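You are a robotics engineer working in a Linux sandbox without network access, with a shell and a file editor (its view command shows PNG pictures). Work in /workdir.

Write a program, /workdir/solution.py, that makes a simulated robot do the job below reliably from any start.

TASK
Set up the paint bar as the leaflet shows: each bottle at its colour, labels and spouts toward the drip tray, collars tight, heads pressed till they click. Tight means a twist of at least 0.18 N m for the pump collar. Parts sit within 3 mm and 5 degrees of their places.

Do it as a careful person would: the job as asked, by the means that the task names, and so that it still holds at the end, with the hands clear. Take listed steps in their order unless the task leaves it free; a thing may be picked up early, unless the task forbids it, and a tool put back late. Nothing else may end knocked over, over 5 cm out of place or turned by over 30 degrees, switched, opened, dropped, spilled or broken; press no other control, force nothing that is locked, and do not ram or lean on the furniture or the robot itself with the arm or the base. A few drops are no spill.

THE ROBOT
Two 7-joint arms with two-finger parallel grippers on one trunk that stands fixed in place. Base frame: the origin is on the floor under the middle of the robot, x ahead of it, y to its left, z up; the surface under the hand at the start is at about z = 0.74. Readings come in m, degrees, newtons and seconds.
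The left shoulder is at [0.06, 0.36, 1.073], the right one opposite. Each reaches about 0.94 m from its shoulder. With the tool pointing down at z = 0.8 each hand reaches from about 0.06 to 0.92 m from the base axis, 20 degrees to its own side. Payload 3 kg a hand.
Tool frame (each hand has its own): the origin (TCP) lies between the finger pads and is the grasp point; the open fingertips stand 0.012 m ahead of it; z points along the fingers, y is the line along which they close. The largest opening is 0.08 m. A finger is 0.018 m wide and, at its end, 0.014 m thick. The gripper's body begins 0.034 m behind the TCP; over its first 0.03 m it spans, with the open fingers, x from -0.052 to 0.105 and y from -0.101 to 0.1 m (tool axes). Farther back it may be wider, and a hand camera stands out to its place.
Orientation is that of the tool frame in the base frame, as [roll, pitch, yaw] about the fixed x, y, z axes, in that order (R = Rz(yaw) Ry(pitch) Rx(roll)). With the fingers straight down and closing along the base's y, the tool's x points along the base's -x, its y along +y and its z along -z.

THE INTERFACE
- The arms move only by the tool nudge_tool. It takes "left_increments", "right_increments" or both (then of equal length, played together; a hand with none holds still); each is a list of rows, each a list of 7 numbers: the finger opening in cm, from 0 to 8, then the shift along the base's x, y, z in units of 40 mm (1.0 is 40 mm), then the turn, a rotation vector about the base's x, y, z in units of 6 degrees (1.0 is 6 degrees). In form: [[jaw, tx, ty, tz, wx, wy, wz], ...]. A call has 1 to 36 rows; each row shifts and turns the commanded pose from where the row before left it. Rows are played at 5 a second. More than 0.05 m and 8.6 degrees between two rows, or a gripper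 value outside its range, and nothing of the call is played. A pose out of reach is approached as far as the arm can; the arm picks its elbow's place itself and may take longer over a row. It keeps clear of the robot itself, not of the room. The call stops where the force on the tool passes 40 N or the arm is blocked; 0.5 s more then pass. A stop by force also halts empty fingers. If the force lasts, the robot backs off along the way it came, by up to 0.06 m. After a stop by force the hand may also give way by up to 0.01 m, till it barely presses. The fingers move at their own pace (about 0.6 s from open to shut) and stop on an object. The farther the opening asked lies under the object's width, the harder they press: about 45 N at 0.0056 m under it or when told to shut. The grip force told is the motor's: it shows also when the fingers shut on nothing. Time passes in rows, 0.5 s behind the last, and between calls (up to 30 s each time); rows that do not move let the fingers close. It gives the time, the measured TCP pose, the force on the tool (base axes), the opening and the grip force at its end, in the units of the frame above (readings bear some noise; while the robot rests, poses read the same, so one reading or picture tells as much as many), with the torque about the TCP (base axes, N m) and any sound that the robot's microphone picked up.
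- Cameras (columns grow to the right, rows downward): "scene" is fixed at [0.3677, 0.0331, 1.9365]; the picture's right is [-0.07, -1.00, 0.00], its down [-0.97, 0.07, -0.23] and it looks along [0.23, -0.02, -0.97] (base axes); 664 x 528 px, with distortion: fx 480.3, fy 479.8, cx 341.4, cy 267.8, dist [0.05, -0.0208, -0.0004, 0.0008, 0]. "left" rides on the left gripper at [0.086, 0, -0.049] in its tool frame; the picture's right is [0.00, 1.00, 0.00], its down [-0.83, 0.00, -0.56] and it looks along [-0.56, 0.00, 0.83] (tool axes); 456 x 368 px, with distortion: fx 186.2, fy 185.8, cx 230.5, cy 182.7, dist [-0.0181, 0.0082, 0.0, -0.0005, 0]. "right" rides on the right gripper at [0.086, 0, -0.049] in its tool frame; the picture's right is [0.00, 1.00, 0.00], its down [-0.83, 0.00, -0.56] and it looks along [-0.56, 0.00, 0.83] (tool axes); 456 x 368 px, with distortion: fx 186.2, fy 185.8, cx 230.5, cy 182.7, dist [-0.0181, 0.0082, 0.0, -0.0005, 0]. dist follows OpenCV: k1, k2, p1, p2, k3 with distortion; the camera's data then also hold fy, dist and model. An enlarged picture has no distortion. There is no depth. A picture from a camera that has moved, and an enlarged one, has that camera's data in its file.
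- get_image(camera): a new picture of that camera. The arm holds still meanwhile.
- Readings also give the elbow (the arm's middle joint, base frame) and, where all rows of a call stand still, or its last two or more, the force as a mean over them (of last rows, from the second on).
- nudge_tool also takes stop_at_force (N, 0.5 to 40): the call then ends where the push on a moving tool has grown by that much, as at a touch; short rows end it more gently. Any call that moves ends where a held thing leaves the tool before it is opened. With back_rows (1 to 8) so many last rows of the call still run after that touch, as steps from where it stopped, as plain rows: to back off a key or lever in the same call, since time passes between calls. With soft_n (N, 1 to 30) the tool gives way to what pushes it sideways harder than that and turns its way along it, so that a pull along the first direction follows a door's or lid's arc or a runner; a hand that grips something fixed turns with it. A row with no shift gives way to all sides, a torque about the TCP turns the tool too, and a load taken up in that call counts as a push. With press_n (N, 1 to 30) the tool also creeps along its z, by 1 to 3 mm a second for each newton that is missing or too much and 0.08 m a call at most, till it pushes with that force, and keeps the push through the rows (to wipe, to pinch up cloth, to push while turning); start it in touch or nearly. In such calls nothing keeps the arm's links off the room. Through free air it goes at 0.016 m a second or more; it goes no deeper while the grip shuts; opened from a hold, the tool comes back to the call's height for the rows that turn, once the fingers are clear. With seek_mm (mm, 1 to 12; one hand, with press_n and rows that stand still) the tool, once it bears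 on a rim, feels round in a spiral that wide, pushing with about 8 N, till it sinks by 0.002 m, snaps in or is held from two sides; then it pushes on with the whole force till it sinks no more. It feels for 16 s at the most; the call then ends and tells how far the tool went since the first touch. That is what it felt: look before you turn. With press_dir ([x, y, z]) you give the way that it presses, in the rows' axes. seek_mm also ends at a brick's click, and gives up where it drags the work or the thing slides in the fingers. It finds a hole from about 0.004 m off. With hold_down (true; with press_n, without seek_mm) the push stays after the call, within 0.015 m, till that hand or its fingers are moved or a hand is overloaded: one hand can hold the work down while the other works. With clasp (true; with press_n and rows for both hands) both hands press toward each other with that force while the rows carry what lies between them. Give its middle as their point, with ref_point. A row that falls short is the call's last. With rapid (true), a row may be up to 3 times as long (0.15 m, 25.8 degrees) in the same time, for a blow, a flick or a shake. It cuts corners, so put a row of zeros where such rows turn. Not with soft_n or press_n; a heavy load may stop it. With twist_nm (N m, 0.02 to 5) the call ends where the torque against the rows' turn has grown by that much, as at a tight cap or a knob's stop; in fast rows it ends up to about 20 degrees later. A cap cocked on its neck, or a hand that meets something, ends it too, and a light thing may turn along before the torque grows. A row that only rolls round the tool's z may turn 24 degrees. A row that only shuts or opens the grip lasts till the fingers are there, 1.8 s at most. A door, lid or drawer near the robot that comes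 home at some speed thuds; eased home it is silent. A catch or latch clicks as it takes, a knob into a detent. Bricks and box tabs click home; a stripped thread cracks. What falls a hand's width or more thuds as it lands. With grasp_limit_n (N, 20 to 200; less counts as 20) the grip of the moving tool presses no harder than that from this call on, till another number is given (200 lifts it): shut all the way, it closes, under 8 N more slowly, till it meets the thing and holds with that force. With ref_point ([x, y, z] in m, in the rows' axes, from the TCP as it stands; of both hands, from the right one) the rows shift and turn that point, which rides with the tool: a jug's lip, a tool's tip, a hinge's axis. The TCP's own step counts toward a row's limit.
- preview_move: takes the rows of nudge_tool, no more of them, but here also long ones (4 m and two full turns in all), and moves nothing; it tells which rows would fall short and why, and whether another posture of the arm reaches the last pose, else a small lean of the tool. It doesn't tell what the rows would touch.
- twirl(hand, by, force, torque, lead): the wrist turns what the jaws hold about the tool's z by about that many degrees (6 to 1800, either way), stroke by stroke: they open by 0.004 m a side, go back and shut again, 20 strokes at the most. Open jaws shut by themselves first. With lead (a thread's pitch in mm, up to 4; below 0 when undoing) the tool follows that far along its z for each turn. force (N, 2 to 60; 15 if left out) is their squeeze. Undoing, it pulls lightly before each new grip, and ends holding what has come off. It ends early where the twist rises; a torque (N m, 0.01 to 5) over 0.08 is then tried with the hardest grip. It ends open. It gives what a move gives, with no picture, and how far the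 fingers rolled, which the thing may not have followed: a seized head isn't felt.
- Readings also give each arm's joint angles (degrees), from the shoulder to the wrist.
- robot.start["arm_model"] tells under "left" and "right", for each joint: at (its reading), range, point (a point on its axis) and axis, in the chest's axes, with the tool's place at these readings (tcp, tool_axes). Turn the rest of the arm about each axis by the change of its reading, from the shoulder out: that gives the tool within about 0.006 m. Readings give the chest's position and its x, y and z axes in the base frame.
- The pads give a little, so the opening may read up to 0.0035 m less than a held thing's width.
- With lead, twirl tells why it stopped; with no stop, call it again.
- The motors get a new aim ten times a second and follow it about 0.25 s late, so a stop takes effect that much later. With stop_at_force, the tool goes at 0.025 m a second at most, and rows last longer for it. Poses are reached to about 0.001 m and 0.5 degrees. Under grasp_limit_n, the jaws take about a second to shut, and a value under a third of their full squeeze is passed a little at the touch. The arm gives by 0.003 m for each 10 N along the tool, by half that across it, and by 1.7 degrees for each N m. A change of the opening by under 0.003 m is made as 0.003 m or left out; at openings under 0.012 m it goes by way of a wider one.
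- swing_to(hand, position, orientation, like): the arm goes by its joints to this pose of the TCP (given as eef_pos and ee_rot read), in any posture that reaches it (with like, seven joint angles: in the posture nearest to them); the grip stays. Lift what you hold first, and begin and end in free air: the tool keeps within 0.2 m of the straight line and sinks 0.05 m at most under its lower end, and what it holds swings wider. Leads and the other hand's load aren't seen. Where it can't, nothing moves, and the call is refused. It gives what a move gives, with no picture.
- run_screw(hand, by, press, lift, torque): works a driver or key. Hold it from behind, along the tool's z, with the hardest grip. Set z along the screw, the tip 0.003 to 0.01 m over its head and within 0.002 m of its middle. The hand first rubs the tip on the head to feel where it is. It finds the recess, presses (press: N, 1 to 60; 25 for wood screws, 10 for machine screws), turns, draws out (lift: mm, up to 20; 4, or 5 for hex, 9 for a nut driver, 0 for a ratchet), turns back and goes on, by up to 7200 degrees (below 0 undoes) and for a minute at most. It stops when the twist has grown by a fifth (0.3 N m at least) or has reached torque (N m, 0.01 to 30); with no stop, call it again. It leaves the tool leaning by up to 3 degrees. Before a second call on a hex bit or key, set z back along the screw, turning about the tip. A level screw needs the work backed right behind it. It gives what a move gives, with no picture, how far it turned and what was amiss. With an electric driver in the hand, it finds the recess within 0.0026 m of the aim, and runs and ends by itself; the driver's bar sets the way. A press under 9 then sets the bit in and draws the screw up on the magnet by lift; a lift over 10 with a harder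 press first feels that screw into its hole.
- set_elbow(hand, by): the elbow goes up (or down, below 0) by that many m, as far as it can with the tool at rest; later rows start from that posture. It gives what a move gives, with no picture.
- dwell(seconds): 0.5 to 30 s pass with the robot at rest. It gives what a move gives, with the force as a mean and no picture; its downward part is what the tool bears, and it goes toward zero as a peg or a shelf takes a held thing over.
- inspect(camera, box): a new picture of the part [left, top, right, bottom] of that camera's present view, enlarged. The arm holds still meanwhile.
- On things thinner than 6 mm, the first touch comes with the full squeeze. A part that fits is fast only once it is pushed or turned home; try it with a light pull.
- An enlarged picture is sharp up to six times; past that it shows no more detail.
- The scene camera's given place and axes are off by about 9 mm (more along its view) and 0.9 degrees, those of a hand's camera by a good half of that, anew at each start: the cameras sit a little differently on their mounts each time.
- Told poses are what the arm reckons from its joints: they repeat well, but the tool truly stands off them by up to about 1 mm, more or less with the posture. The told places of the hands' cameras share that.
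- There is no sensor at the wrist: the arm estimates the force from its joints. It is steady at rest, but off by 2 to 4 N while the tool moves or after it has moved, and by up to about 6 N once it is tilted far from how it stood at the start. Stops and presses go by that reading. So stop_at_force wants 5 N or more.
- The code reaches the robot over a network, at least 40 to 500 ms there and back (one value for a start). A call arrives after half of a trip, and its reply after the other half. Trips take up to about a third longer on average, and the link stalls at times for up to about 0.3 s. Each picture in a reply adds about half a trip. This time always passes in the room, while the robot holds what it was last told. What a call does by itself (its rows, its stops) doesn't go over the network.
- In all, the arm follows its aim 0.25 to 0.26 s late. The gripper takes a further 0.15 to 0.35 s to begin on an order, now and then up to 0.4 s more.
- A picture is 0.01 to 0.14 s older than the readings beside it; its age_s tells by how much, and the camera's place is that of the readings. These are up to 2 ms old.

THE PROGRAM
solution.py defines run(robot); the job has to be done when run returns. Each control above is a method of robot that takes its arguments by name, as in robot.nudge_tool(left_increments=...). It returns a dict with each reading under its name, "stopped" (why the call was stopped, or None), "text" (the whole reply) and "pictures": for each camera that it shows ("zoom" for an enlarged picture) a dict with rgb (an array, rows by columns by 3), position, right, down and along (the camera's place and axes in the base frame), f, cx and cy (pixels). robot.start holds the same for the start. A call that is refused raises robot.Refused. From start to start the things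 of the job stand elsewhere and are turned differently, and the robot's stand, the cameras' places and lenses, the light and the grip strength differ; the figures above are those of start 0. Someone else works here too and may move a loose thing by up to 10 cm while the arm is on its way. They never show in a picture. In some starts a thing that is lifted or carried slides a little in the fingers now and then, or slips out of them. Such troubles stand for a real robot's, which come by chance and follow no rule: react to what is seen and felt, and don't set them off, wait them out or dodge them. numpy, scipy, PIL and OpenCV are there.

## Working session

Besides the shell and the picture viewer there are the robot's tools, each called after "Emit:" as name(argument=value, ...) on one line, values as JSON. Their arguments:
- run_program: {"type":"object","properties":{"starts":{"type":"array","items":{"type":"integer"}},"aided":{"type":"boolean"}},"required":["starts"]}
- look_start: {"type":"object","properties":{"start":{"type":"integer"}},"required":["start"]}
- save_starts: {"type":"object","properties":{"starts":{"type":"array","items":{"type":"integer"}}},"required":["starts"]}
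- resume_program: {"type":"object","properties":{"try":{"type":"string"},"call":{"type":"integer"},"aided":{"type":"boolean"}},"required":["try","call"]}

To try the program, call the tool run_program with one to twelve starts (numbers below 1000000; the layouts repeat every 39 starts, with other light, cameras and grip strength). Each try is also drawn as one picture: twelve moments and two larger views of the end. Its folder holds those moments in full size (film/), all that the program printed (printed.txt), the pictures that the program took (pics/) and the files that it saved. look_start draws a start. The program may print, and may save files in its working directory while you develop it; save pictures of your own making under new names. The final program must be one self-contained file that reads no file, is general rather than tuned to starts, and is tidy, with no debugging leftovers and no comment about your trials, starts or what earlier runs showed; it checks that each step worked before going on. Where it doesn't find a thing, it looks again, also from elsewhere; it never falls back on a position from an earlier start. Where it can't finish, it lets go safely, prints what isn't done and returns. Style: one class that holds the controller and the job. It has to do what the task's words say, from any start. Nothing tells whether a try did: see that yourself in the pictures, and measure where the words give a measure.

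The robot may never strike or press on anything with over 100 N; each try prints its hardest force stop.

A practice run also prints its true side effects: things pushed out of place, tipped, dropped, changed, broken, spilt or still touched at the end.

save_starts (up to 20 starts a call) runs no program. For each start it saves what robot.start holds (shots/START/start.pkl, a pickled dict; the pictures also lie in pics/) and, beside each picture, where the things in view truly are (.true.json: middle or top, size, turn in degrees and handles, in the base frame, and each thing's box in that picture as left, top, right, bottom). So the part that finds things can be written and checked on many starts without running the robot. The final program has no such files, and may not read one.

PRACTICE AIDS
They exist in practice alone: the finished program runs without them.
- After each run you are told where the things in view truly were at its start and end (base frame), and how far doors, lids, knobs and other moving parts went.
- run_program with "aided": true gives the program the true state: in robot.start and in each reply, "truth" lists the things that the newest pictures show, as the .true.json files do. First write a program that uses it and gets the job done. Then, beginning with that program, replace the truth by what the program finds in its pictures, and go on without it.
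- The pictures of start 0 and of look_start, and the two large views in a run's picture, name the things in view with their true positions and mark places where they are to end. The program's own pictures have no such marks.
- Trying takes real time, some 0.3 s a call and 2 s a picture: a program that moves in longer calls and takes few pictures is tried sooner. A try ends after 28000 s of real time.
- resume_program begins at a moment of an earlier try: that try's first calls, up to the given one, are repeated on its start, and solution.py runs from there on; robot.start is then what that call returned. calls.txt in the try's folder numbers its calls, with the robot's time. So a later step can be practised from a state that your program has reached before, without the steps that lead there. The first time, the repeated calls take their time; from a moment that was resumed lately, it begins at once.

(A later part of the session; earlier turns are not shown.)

View /workdir/runs/001_start0/pics/001_zoom.png

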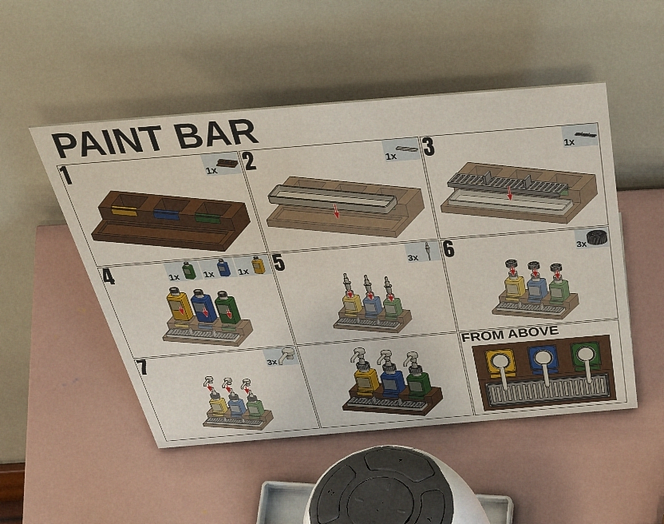

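View /workdir/runs/001_start0/pics/002_zoom.png

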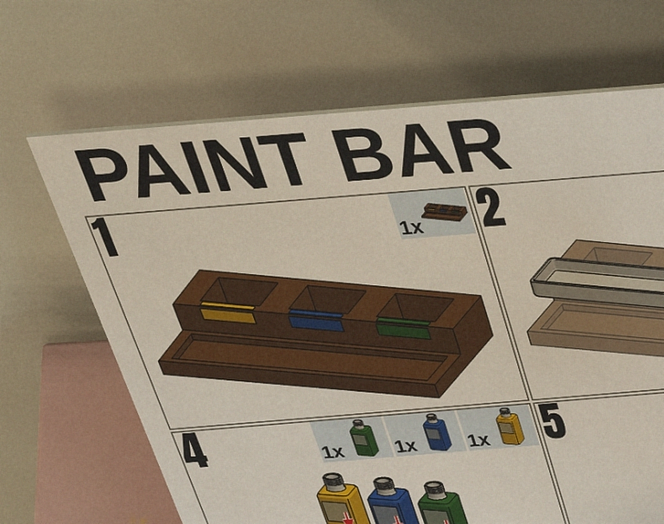

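View /workdir/runs/001_start0/pics/003_zoom.png

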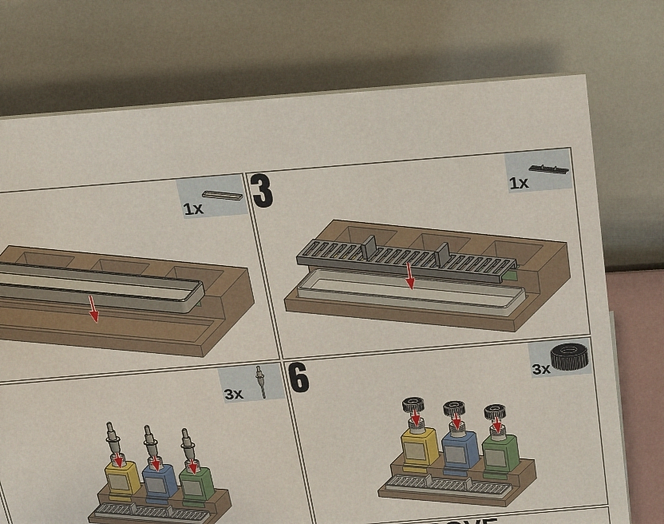

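View /workdir/runs/001_start0/pics/004_zoom.png

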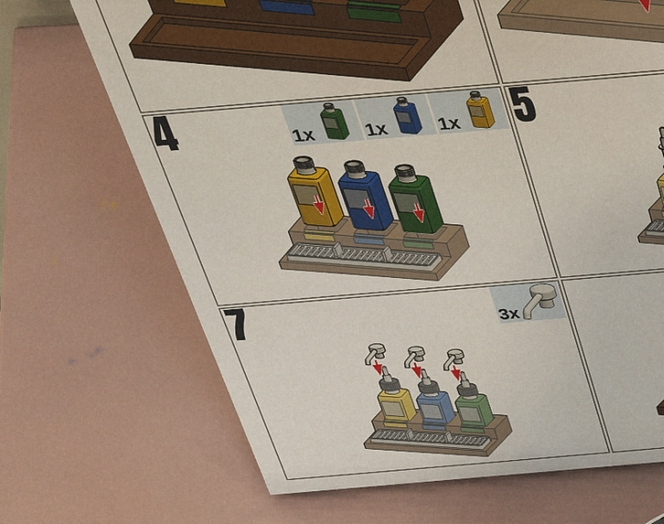

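View /workdir/runs/001_start0/pics/005_zoom.png

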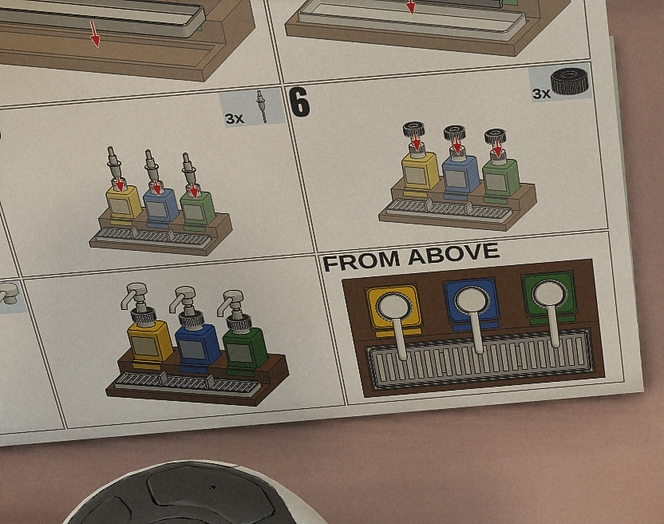

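View /workdir/runs/001_start0/pics/006_zoom.png

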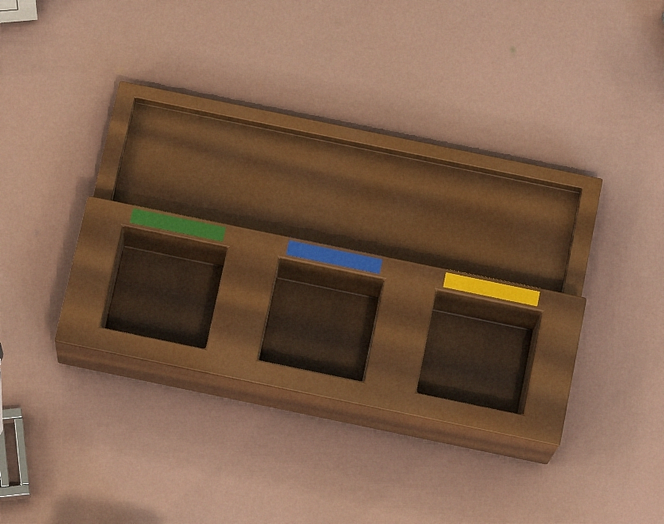

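View /workdir/runs/001_start0/pics/007_zoom.png

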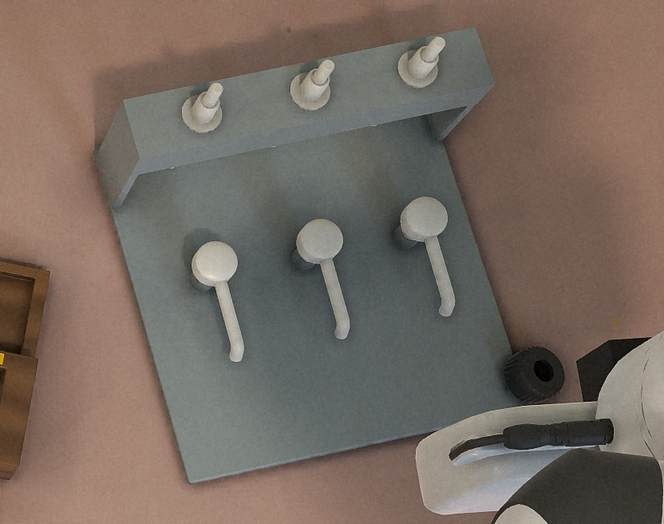

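View /workdir/runs/001_start0/film.png

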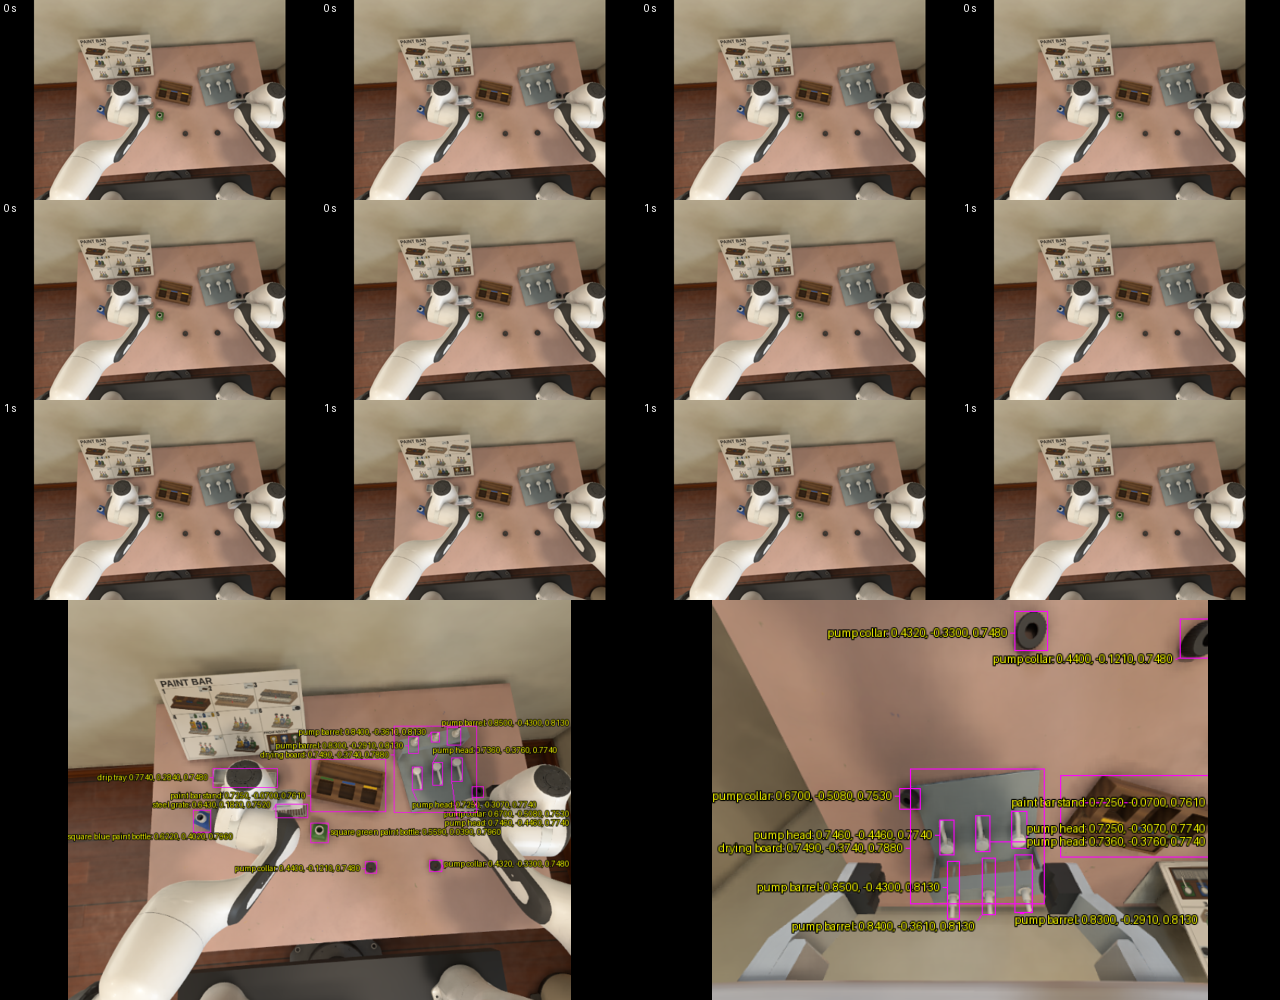

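```bash
cd /workdir; mkdir -p dev; cat > dev/mont.py <<'E'
import cv2, numpy as np, sys
def mont(files, out, cols=3, scale=1.0, crop=None):
    ims=[]
    for f in files:
        im=cv2.imread(f) if isinstance(f,str) else f
        if crop: im=im[crop[1]:crop[3],crop[0]:crop[2]]
        im=cv2.resize(im,None,fx=scale,fy=scale,interpolation=cv2.INTER_AREA if scale<1 else cv2.INTER_CUBIC)
        if isinstance(f,str): cv2.putText(im,'/'.join(f.split('/')[-3:]).replace('pics/',''),(3,14),0,0.45,(0,255,255),1)
        ims.append(im)
    h=max(i.shape[0] for i in ims); w=max(i.shape[1] for i in ims)
    rows=(len(ims)+cols-1)//cols
    M=np.zeros((rows*h,cols*w,3),np.uint8)
    for k,i in enumerate(ims): M[k//cols*h:k//cols*h+i.shape[0],k%cols*w:k%cols*w+i.shape[1]]=i
    cv2.imwrite(out,M)
if __name__=='__main__':
    mont(sys.argv[4:],sys.argv[1],int(sys.argv[2]),float(sys.argv[3]))
E
ls shots/1 shots/1/pics
python3 dev/mont.py dev/m1.png 3 0.9 shots/{1,2,3,4,5,6,7,8,9}/pics/000_scene.png
python3 dev/mont.py dev/m2.png 3 0.9 shots/{10,11,12,13,14,15,16,17,18}/pics/000_scene.png
python3 - <<'E'
import json,pickle
for s in range(20):
    t=json.load(open(f'shots/{s}/pics/000_scene.true.json'))['things']
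    st=pickle.load(open(f'shots/{s}/start.pkl','rb'))
    print('---',s,st['left_eef_pos'],st['right_eef_pos'],st['chest position'],st['pictures']['scene']['position'],st['pictures']['scene']['along'],st['pictures']['scene']['f'])
    for o in t:
        if o['name'] in('pump barrel','pump head'): continue
        print('  ',o['name'],o['centre'],o['size'],o['yaw'],o['tilt'])
E
```

```text
shots/1:
pics
start.pkl

shots/1/pics:
000_left.json
000_left.png
000_left.true.json
000_right.json
000_right.png
000_right.true.json
000_scene.json
000_scene.png
000_scene.true.json
--- 0 [0.6026, 0.1764, 0.9993] [0.5496, -0.4103, 1.0074] [-0.0001, 0.0, 1.0731] [0.3677 0.0331 1.9365] [ 0.2295 -0.0155 -0.9732] 480.3
   paint bar stand [0.725, -0.07, 0.761] [0.236, 0.14, 0.042] 74.0 0
   square yellow paint bottle [0.535, 0.211, 0.796] [0.048, 0.048, 0.112] 75.0 0
   square blue paint bottle [0.622, 0.402, 0.796] [0.048, 0.048, 0.112] -117.0 0
   square green paint bottle [0.559, 0.039, 0.796] [0.048, 0.048, 0.112] 166.0 0
   drip tray [0.774, 0.284, 0.748] [0.216, 0.052, 0.016] 82.0 0
   steel grate [0.643, 0.182, 0.752] [0.206, 0.042, 0.025] -88.0 0
   pump collar [0.44, -0.121, 0.748] [0.035, 0.035, 0.017] -161.0 0
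   pump collar [0.432, -0.33, 0.748] [0.035, 0.035, 0.017] 13.0 0
   pump collar [0.67, -0.508, 0.753] [0.035, 0.035, 0.017] -158.0 18
   drying board [0.749, -0.374, 0.788] [0.23, 0.235, 0.096] -81.0 0
--- 1 [0.6426, 0.1982, 1.0065] [0.498, -0.2989, 1.056] [0.0001, 0.0002, 1.0731] [ 0.3848 -0.2045  1.8584] [ 0.2671  0.1494 -0.952 ] 518.6
   paint bar stand [0.523, 0.002, 0.761] [0.236, 0.14, 0.042] -178.0 0
   square yellow paint bottle [0.443, 0.186, 0.796] [0.048, 0.048, 0.112] 75.0 0
   square blue paint bottle [0.703, 0.192, 0.796] [0.048, 0.048, 0.112] -26.0 0
   square green paint bottle [0.58, 0.237, 0.796] [0.048, 0.048, 0.112] -68.0 0
   drip tray [0.799, 0.243, 0.748] [0.216, 0.052, 0.016] -89.0 0
   steel grate [0.586, 0.362, 0.752] [0.206, 0.042, 0.025] -176.0 0
   pump collar [0.56, -0.18, 0.748] [0.035, 0.035, 0.017] -35.0 0
   pump collar [0.533, -0.272, 0.748] [0.035, 0.035, 0.017] -135.0 0
   pump collar [0.639, -0.476, 0.748] [0.035, 0.035, 0.017] 87.0 0
   paint bar leaflet [0.951, 0.283, 0.873] [0.42, 0.193, 0.265] -87.0 0
--- 2 [0.4801, 0.2374, 1.0211] [0.578, -0.1941, 1.0078] [-0.0, -0.0, 1.073] [0.4417 0.7634 1.5702] [ 0.188  -0.6583 -0.7289] 465.9
   paint bar stand [0.696, 0.085, 0.761] [0.236, 0.14, 0.042] 100.0 0
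   square yellow paint bottle [0.597, 0.335, 0.796] [0.048, 0.048, 0.112] 11.0 0
   square blue paint bottle [0.553, 0.432, 0.796] [0.048, 0.048, 0.112] -168.0 0
   square green paint bottle [0.468, 0.329, 0.796] [0.048, 0.048, 0.112] 4.0 0
   drip tray [0.792, 0.422, 0.748] [0.216, 0.052, 0.016] -92.0 0
   steel grate [0.695, 0.424, 0.752] [0.206, 0.042, 0.025] -79.0 0
   pump collar [0.504, 0.081, 0.748] [0.035, 0.035, 0.017] -31.0 0
   pump collar [0.585, -0.147, 0.748] [0.035, 0.035, 0.017] -76.0 0
   pump collar [0.718, -0.355, 0.752] [0.035, 0.035, 0.017] -32.0 11
   drying board [0.799, -0.217, 0.788] [0.23, 0.235, 0.096] -65.0 0
--- 3 [0.5342, 0.2095, 1.0635] [0.4774, -0.2923, 1.0965] [-0.0001, 0.0, 1.073] [0.4065 0.335  1.891 ] [ 0.221  -0.1996 -0.9546] 381.0
   paint bar stand [0.746, 0.056, 0.761] [0.236, 0.14, 0.042] 99.0 0
   square yellow paint bottle [0.594, 0.383, 0.796] [0.048, 0.048, 0.112] -139.0 0
   square blue paint bottle [0.476, 0.392, 0.796] [0.048, 0.048, 0.112] -37.0 0
   square green paint bottle [0.662, 0.292, 0.796] [0.048, 0.048, 0.112] 164.0 0
   drip tray [0.767, 0.318, 0.748] [0.216, 0.052, 0.016] -108.0 0
   steel grate [0.622, 0.514, 0.752] [0.206, 0.042, 0.025] 158.0 0
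   pump collar [0.574, -0.115, 0.748] [0.035, 0.035, 0.017] -21.0 0
   pump collar [0.681, -0.193, 0.752] [0.035, 0.035, 0.017] 156.0 14
   pump collar [0.495, -0.297, 0.748] [0.035, 0.035, 0.017] 11.0 0
--- 4 [0.6371, 0.1712, 1.0042] [0.5542, -0.2021, 1.0202] [0.0001, -0.0, 1.0729] [0.4018 0.1649 1.8492] [ 0.2906 -0.0944 -0.9522] 633.0
   paint bar stand [0.743, 0.047, 0.761] [0.236, 0.14, 0.042] -85.0 0
   square yellow paint bottle [0.63, 0.319, 0.796] [0.048, 0.048, 0.112] -5.0 0
   square blue paint bottle [0.515, 0.387, 0.796] [0.048, 0.048, 0.112] 37.0 0
   square green paint bottle [0.61, 0.236, 0.796] [0.048, 0.048, 0.112] 12.0 0
   drip tray [0.762, 0.332, 0.748] [0.216, 0.052, 0.016] -90.0 0
   steel grate [0.568, 0.075, 0.752] [0.206, 0.042, 0.025] 125.0 0
   pump collar [0.587, -0.072, 0.748] [0.035, 0.035, 0.017] 58.0 0
   pump collar [0.414, -0.166, 0.748] [0.035, 0.035, 0.017] -154.0 0
   pump collar [0.599, -0.371, 0.753] [0.035, 0.035, 0.017] 106.0 17
   drying board [0.711, -0.264, 0.788] [0.23, 0.235, 0.096] -97.0 0
--- 5 [0.6087, 0.1905, 1.0083] [0.5993, -0.2889, 1.0799] [0.0, 0.0001, 1.0731] [0.3785 0.1106 1.9027] [ 0.2961 -0.0029 -0.9552] 455.8
   paint bar stand [0.731, 0.0, 0.761] [0.236, 0.14, 0.042] -16.0 0
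   square yellow paint bottle [0.599, 0.349, 0.796] [0.048, 0.048, 0.112] -115.0 0
   square blue paint bottle [0.458, 0.396, 0.796] [0.048, 0.048, 0.112] -7.0 0
   square green paint bottle [0.59, 0.196, 0.796] [0.048, 0.048, 0.112] 85.0 0
   drip tray [0.799, 0.299, 0.748] [0.216, 0.052, 0.016] -99.0 0
   steel grate [0.693, 0.347, 0.752] [0.206, 0.042, 0.025] 103.0 0
   pump collar [0.512, -0.031, 0.748] [0.035, 0.035, 0.017] 15.0 0
   pump collar [0.427, -0.14, 0.748] [0.035, 0.035, 0.017] -49.0 0
   pump collar [0.504, -0.319, 0.748] [0.035, 0.035, 0.017] 91.0 0
   drying board [0.752, -0.274, 0.788] [0.23, 0.235, 0.096] -82.0 0
--- 6 [0.6273, 0.2921, 0.99] [0.5716, -0.3049, 1.0158] [-0.0, -0.0001, 1.073] [0.138  0.7908 1.4676] [ 0.5056 -0.5627 -0.654 ] 447.2
   paint bar stand [0.753, 0.008, 0.761] [0.236, 0.14, 0.042] -180.0 0
   square yellow paint bottle [0.614, 0.184, 0.796] [0.048, 0.048, 0.112] 58.0 0
   square blue paint bottle [0.61, 0.371, 0.796] [0.048, 0.048, 0.112] -116.0 0
   square green paint bottle [0.766, 0.198, 0.796] [0.048, 0.048, 0.112] -146.0 0
   drip tray [0.766, 0.42, 0.748] [0.216, 0.052, 0.016] -89.0 0
   steel grate [0.478, 0.519, 0.752] [0.206, 0.042, 0.025] 20.0 0
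   pump collar [0.617, -0.135, 0.754] [0.035, 0.035, 0.017] 19.0 0
   pump collar [0.543, -0.249, 0.748] [0.035, 0.035, 0.017] -167.0 0
   pump collar [0.646, -0.406, 0.748] [0.035, 0.035, 0.017] 32.0 0
   drying board [0.723, -0.211, 0.788] [0.23, 0.235, 0.096] -83.0 0
--- 7 [0.5941, 0.1692, 1.0652] [0.5479, -0.2135, 1.0434] [0.0, 0.0001, 1.0729] [0.3083 0.143  1.8189] [ 0.3379 -0.0534 -0.9397] 523.3
   paint bar stand [0.525, 0.03, 0.761] [0.236, 0.14, 0.042] 14.0 0
   square yellow paint bottle [0.483, 0.329, 0.796] [0.048, 0.048, 0.112] -167.0 0
   square blue paint bottle [0.582, 0.331, 0.796] [0.048, 0.048, 0.112] -143.0 0
   square green paint bottle [0.604, 0.238, 0.796] [0.048, 0.048, 0.112] -84.0 0
   drip tray [0.789, 0.258, 0.748] [0.216, 0.052, 0.016] -93.0 0
   steel grate [0.688, 0.389, 0.752] [0.206, 0.042, 0.025] 107.0 0
   pump collar [0.544, -0.168, 0.748] [0.035, 0.035, 0.017] -148.0 0
   pump collar [0.475, -0.245, 0.748] [0.035, 0.035, 0.017] 22.0 0
   pump collar [0.484, -0.325, 0.748] [0.035, 0.035, 0.017] 102.0 0
   drying board [0.787, -0.215, 0.788] [0.23, 0.235, 0.096] -99.0 0
--- 8 [0.6009, 0.1678, 0.9923] [0.5496, -0.3038, 1.0228] [-0.0, 0.0, 1.0731] [0.2451 0.3557 2.195 ] [ 0.3426 -0.1834 -0.9214] 683.1
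   paint bar stand [0.763, -0.018, 0.761] [0.236, 0.14, 0.042] 180.0 0
   square yellow paint bottle [0.629, 0.368, 0.796] [0.048, 0.048, 0.112] -39.0 0
   square blue paint bottle [0.436, 0.318, 0.796] [0.048, 0.048, 0.112] 133.0 0
   square green paint bottle [0.729, 0.202, 0.796] [0.048, 0.048, 0.112] -65.0 0
   drip tray [0.832, 0.326, 0.748] [0.216, 0.052, 0.016] -90.0 0
   steel grate [0.759, 0.377, 0.752] [0.206, 0.042, 0.025] 84.0 0
   pump collar [0.571, -0.039, 0.748] [0.035, 0.035, 0.017] -50.0 0
   pump collar [0.596, -0.131, 0.748] [0.035, 0.035, 0.017] 127.0 0
   pump collar [0.544, -0.334, 0.748] [0.035, 0.035, 0.017] 27.0 0
   drying board [0.816, -0.255, 0.788] [0.23, 0.235, 0.096] -70.0 0
--- 9 [0.5704, 0.1776, 1.0663] [0.6118, -0.2732, 1.0336] [-0.0, -0.0, 1.0729] [0.1422 0.3791 2.1429] [ 0.3503 -0.1676 -0.9215] 638.2
   paint bar stand [0.529, 0.035, 0.761] [0.236, 0.14, 0.042] -6.0 0
   square yellow paint bottle [0.526, 0.342, 0.796] [0.048, 0.048, 0.112] 164.0 0
   square blue paint bottle [0.548, 0.487, 0.796] [0.048, 0.048, 0.112] 25.0 0
   square green paint bottle [0.709, 0.159, 0.796] [0.048, 0.048, 0.112] -155.0 0
   drip tray [0.806, 0.369, 0.748] [0.216, 0.052, 0.016] -98.0 0
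   steel grate [0.659, 0.336, 0.752] [0.206, 0.042, 0.025] -135.0 0
   pump collar [0.538, -0.143, 0.748] [0.035, 0.035, 0.017] 7.0 0
   pump collar [0.599, -0.235, 0.752] [0.035, 0.035, 0.017] 28.0 14
   pump collar [0.427, -0.281, 0.748] [0.035, 0.035, 0.017] -53.0 0
   drying board [0.726, -0.215, 0.788] [0.23, 0.235, 0.096] -91.0 0
--- 10 [0.6477, 0.2088, 1.0565] [0.5041, -0.2792, 1.0584] [-0.0001, -0.0, 1.073] [0.2039 0.7061 1.2733] [ 0.5053 -0.7366 -0.4495] 540.7
   paint bar stand [0.881, -0.118, 0.761] [0.236, 0.14, 0.042] -171.0 0
   square yellow paint bottle [0.5, 0.171, 0.796] [0.048, 0.048, 0.112] -60.0 0
   square blue paint bottle [0.549, 0.298, 0.796] [0.048, 0.048, 0.112] -16.0 0
   square green paint bottle [0.725, 0.047, 0.796] [0.048, 0.048, 0.112] -112.0 0
   drip tray [0.81, 0.254, 0.748] [0.216, 0.052, 0.016] -89.0 0
   steel grate [0.7, 0.278, 0.752] [0.206, 0.042, 0.025] -70.0 0
   pump collar [0.584, -0.084, 0.752] [0.035, 0.035, 0.017] 49.0 12
   pump collar [0.438, -0.177, 0.754] [0.035, 0.035, 0.017] 29.0 0
   pump collar [0.55, -0.421, 0.748] [0.035, 0.035, 0.017] -3.0 0
   drying board [0.545, -0.208, 0.788] [0.23, 0.235, 0.096] -113.0 0
--- 11 [0.5067, 0.1696, 1.0589] [0.5409, -0.2194, 0.9901] [0.0, 0.0, 1.0729] [0.3991 0.2362 1.8491] [ 0.2916 -0.1814 -0.9392] 516.1
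   paint bar stand [0.706, 0.054, 0.761] [0.236, 0.14, 0.042] -3.0 0
   square yellow paint bottle [0.546, 0.364, 0.796] [0.048, 0.048, 0.112] 160.0 0
   square blue paint bottle [0.705, 0.372, 0.796] [0.048, 0.048, 0.112] 66.0 0
   square green paint bottle [0.497, 0.187, 0.796] [0.048, 0.048, 0.112] -164.0 0
   drip tray [0.797, 0.302, 0.748] [0.216, 0.052, 0.016] -87.0 0
   steel grate [0.629, 0.31, 0.752] [0.206, 0.042, 0.025] -89.0 0
   pump collar [0.464, -0.128, 0.748] [0.035, 0.035, 0.017] 136.0 0
   pump collar [0.692, -0.211, 0.754] [0.035, 0.035, 0.017] -77.0 0
   pump collar [0.574, -0.252, 0.748] [0.035, 0.035, 0.017] 79.0 0
   drying board [0.781, -0.191, 0.788] [0.23, 0.235, 0.096] -77.0 0
--- 12 [0.5153, 0.2716, 1.0039] [0.5618, -0.2809, 0.9922] [0.0, -0.0001, 1.0731] [0.3415 0.0777 1.8788] [ 0.2142  0.0626 -0.9748] 437.2
   paint bar stand [0.591, 0.068, 0.761] [0.236, 0.14, 0.042] -177.0 0
   square yellow paint bottle [0.617, 0.351, 0.796] [0.048, 0.048, 0.112] -178.0 0
   square blue paint bottle [0.554, 0.592, 0.796] [0.048, 0.048, 0.112] 56.0 0
   square green paint bottle [0.603, 0.21, 0.796] [0.048, 0.048, 0.112] 22.0 0
   drip tray [0.775, 0.386, 0.748] [0.216, 0.052, 0.016] 97.0 0
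   steel grate [0.69, 0.325, 0.752] [0.206, 0.042, 0.025] -93.0 0
   pump collar [0.53, -0.135, 0.748] [0.035, 0.035, 0.017] 58.0 0
   pump collar [0.648, -0.195, 0.754] [0.035, 0.035, 0.017] 26.0 0
   pump collar [0.446, -0.263, 0.748] [0.035, 0.035, 0.017] -145.0 0
   drying board [0.746, -0.208, 0.788] [0.23, 0.235, 0.096] -107.0 0
--- 13 [0.5028, 0.1827, 1.0663] [0.4689, -0.2454, 1.0964] [-0.0001, 0.0001, 1.0729] [0.0706 0.2008 2.1219] [ 0.4063 -0.0801 -0.9102] 706.5
   paint bar stand [0.729, 0.068, 0.761] [0.236, 0.14, 0.042] -55.0 0
   square yellow paint bottle [0.468, 0.361, 0.796] [0.048, 0.048, 0.112] 107.0 0
   square blue paint bottle [0.575, 0.467, 0.796] [0.048, 0.048, 0.112] 151.0 0
   square green paint bottle [0.562, 0.267, 0.796] [0.048, 0.048, 0.112] -30.0 0
   drip tray [0.774, 0.346, 0.748] [0.216, 0.052, 0.016] -101.0 0
   steel grate [0.669, 0.357, 0.752] [0.206, 0.042, 0.025] 77.0 0
   pump collar [0.554, -0.027, 0.748] [0.035, 0.035, 0.017] 35.0 0
   pump collar [0.463, -0.153, 0.748] [0.035, 0.035, 0.017] -39.0 0
   pump collar [0.617, -0.287, 0.754] [0.035, 0.035, 0.017] 164.0 0
   drying board [0.709, -0.274, 0.788] [0.23, 0.235, 0.096] -97.0 0
--- 14 [0.6402, 0.2802, 1.0178] [0.6228, -0.2754, 1.0261] [-0.0001, -0.0001, 1.073] [0.3287 0.1859 1.8999] [ 0.3123 -0.0925 -0.9455] 589.2
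   paint bar stand [0.559, 0.03, 0.761] [0.236, 0.14, 0.042] -66.0 0
   square yellow paint bottle [0.579, 0.36, 0.796] [0.048, 0.048, 0.112] 86.0 0
   square blue paint bottle [0.608, 0.455, 0.796] [0.048, 0.048, 0.112] 29.0 0
   square green paint bottle [0.55, 0.277, 0.796] [0.048, 0.048, 0.112] -176.0 0
   drip tray [0.8, 0.33, 0.748] [0.216, 0.052, 0.016] -90.0 0
   steel grate [0.7, 0.364, 0.752] [0.206, 0.042, 0.025] -92.0 0
   pump collar [0.489, -0.198, 0.748] [0.035, 0.035, 0.017] 130.0 0
   pump collar [0.594, -0.279, 0.754] [0.035, 0.035, 0.017] -37.0 0
   pump collar [0.537, -0.379, 0.748] [0.035, 0.035, 0.017] -42.0 0
   drying board [0.693, -0.24, 0.788] [0.23, 0.235, 0.096] -90.0 0
--- 15 [0.5298, 0.2992, 0.9981] [0.6384, -0.1848, 1.0459] [0.0, 0.0001, 1.073] [0.1268 0.4471 2.1735] [ 0.3456 -0.1569 -0.9252] 613.6
   paint bar stand [0.644, 0.132, 0.761] [0.236, 0.14, 0.042] -64.0 0
   square yellow paint bottle [0.492, 0.383, 0.796] [0.048, 0.048, 0.112] 71.0 0
   square blue paint bottle [0.482, 0.504, 0.796] [0.048, 0.048, 0.112] -63.0 0
   square green paint bottle [0.606, 0.322, 0.796] [0.048, 0.048, 0.112] -73.0 0
   drip tray [0.782, 0.486, 0.748] [0.216, 0.052, 0.016] -62.0 0
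   steel grate [0.608, 0.511, 0.752] [0.206, 0.042, 0.025] -84.0 0
   pump collar [0.479, -0.029, 0.748] [0.035, 0.035, 0.017] -78.0 0
   pump collar [0.651, -0.133, 0.754] [0.035, 0.035, 0.017] -3.0 0
   pump collar [0.638, -0.296, 0.753] [0.035, 0.035, 0.017] -42.0 15
   drying board [0.738, -0.177, 0.788] [0.23, 0.235, 0.096] -93.0 0
--- 16 [0.5891, 0.2963, 1.0307] [0.5968, -0.1394, 1.059] [0.0001, 0.0001, 1.0729] [0.2244 0.3851 2.2072] [ 0.2589 -0.1169 -0.9588] 606.0
   paint bar stand [0.678, 0.097, 0.761] [0.236, 0.14, 0.042] -43.0 0
   square yellow paint bottle [0.48, 0.281, 0.796] [0.048, 0.048, 0.112] -154.0 0
   square blue paint bottle [0.478, 0.511, 0.796] [0.048, 0.048, 0.112] 100.0 0
   square green paint bottle [0.588, 0.374, 0.796] [0.048, 0.048, 0.112] -52.0 0
   drip tray [0.794, 0.424, 0.748] [0.216, 0.052, 0.016] -97.0 0
   steel grate [0.706, 0.398, 0.752] [0.206, 0.042, 0.025] -92.0 0
   pump collar [0.494, 0.046, 0.748] [0.035, 0.035, 0.017] -149.0 0
   pump collar [0.437, -0.19, 0.748] [0.035, 0.035, 0.017] -140.0 0
   pump collar [0.616, -0.345, 0.748] [0.035, 0.035, 0.017] 104.0 0
   drying board [0.693, -0.19, 0.788] [0.23, 0.235, 0.096] -90.0 0
--- 17 [0.5034, 0.2673, 1.0207] [0.5955, -0.2745, 1.0027] [0.0001, 0.0001, 1.0731] [-0.1932  0.951   1.6069] [ 0.6496 -0.5642 -0.5096] 706.5
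   paint bar stand [0.641, 0.106, 0.761] [0.236, 0.14, 0.042] 62.0 0
   square yellow paint bottle [0.466, 0.346, 0.796] [0.048, 0.048, 0.112] 10.0 0
   square blue paint bottle [0.611, 0.455, 0.796] [0.048, 0.048, 0.112] -3.0 0
   square green paint bottle [0.712, 0.292, 0.796] [0.048, 0.048, 0.112] 6.0 0
   drip tray [0.804, 0.383, 0.748] [0.216, 0.052, 0.016] -84.0 0
   steel grate [0.696, 0.473, 0.752] [0.206, 0.042, 0.025] -80.0 0
   pump collar [0.511, -0.079, 0.748] [0.035, 0.035, 0.017] 90.0 0
   pump collar [0.615, -0.221, 0.754] [0.035, 0.035, 0.017] -86.0 0
   pump collar [0.498, -0.226, 0.748] [0.035, 0.035, 0.017] -54.0 0
   drying board [0.705, -0.214, 0.788] [0.23, 0.235, 0.096] -86.0 0
--- 18 [0.6217, 0.1351, 1.0784] [0.4822, -0.206, 1.047] [0.0, 0.0001, 1.073] [0.3899 0.0973 1.8888] [ 0.2844  0.0129 -0.9586] 409.4
   paint bar stand [0.864, -0.021, 0.761] [0.236, 0.14, 0.042] 172.0 0
   square yellow paint bottle [0.48, 0.171, 0.796] [0.048, 0.048, 0.112] 116.0 0
   square blue paint bottle [0.668, 0.35, 0.796] [0.048, 0.048, 0.112] 37.0 0
   square green paint bottle [0.564, 0.245, 0.796] [0.048, 0.048, 0.112] -9.0 0
   drip tray [0.774, 0.344, 0.748] [0.216, 0.052, 0.016] -87.0 0
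   steel grate [0.65, 0.144, 0.752] [0.206, 0.042, 0.025] -170.0 0
   pump collar [0.488, -0.149, 0.748] [0.035, 0.035, 0.017] 88.0 0
   pump collar [0.435, -0.219, 0.748] [0.035, 0.035, 0.017] 83.0 0
   pump collar [0.765, -0.429, 0.748] [0.035, 0.035, 0.017] -23.0 0
   drying board [0.693, -0.24, 0.788] [0.23, 0.235, 0.096] -90.0 0
--- 19 [0.4405, 0.274, 1.0758] [0.5519, -0.2334, 1.0174] [0.0, -0.0, 1.073] [0.3789 0.4424 1.8001] [ 0.3041 -0.1979 -0.9319] 432.7
   paint bar stand [0.583, 0.163, 0.761] [0.236, 0.14, 0.042] -82.0 0
   square yellow paint bottle [0.514, 0.407, 0.796] [0.048, 0.048, 0.112] 146.0 0
   square blue paint bottle [0.602, 0.509, 0.796] [0.048, 0.048, 0.112] 2.0 0
   square green paint bottle [0.606, 0.377, 0.796] [0.048, 0.048, 0.112] 64.0 0
   drip tray [0.796, 0.51, 0.748] [0.216, 0.052, 0.016] 73.0 0
   steel grate [0.695, 0.428, 0.752] [0.206, 0.042, 0.025] 93.0 0
   pump collar [0.691, -0.032, 0.753] [0.035, 0.035, 0.017] 173.0 15
   pump collar [0.455, -0.01, 0.748] [0.035, 0.035, 0.017] 95.0 0
   pump collar [0.574, -0.23, 0.753] [0.035, 0.035, 0.017] -166.0 14
   drying board [0.721, -0.166, 0.788] [0.23, 0.235, 0.096] -104.0 0
```

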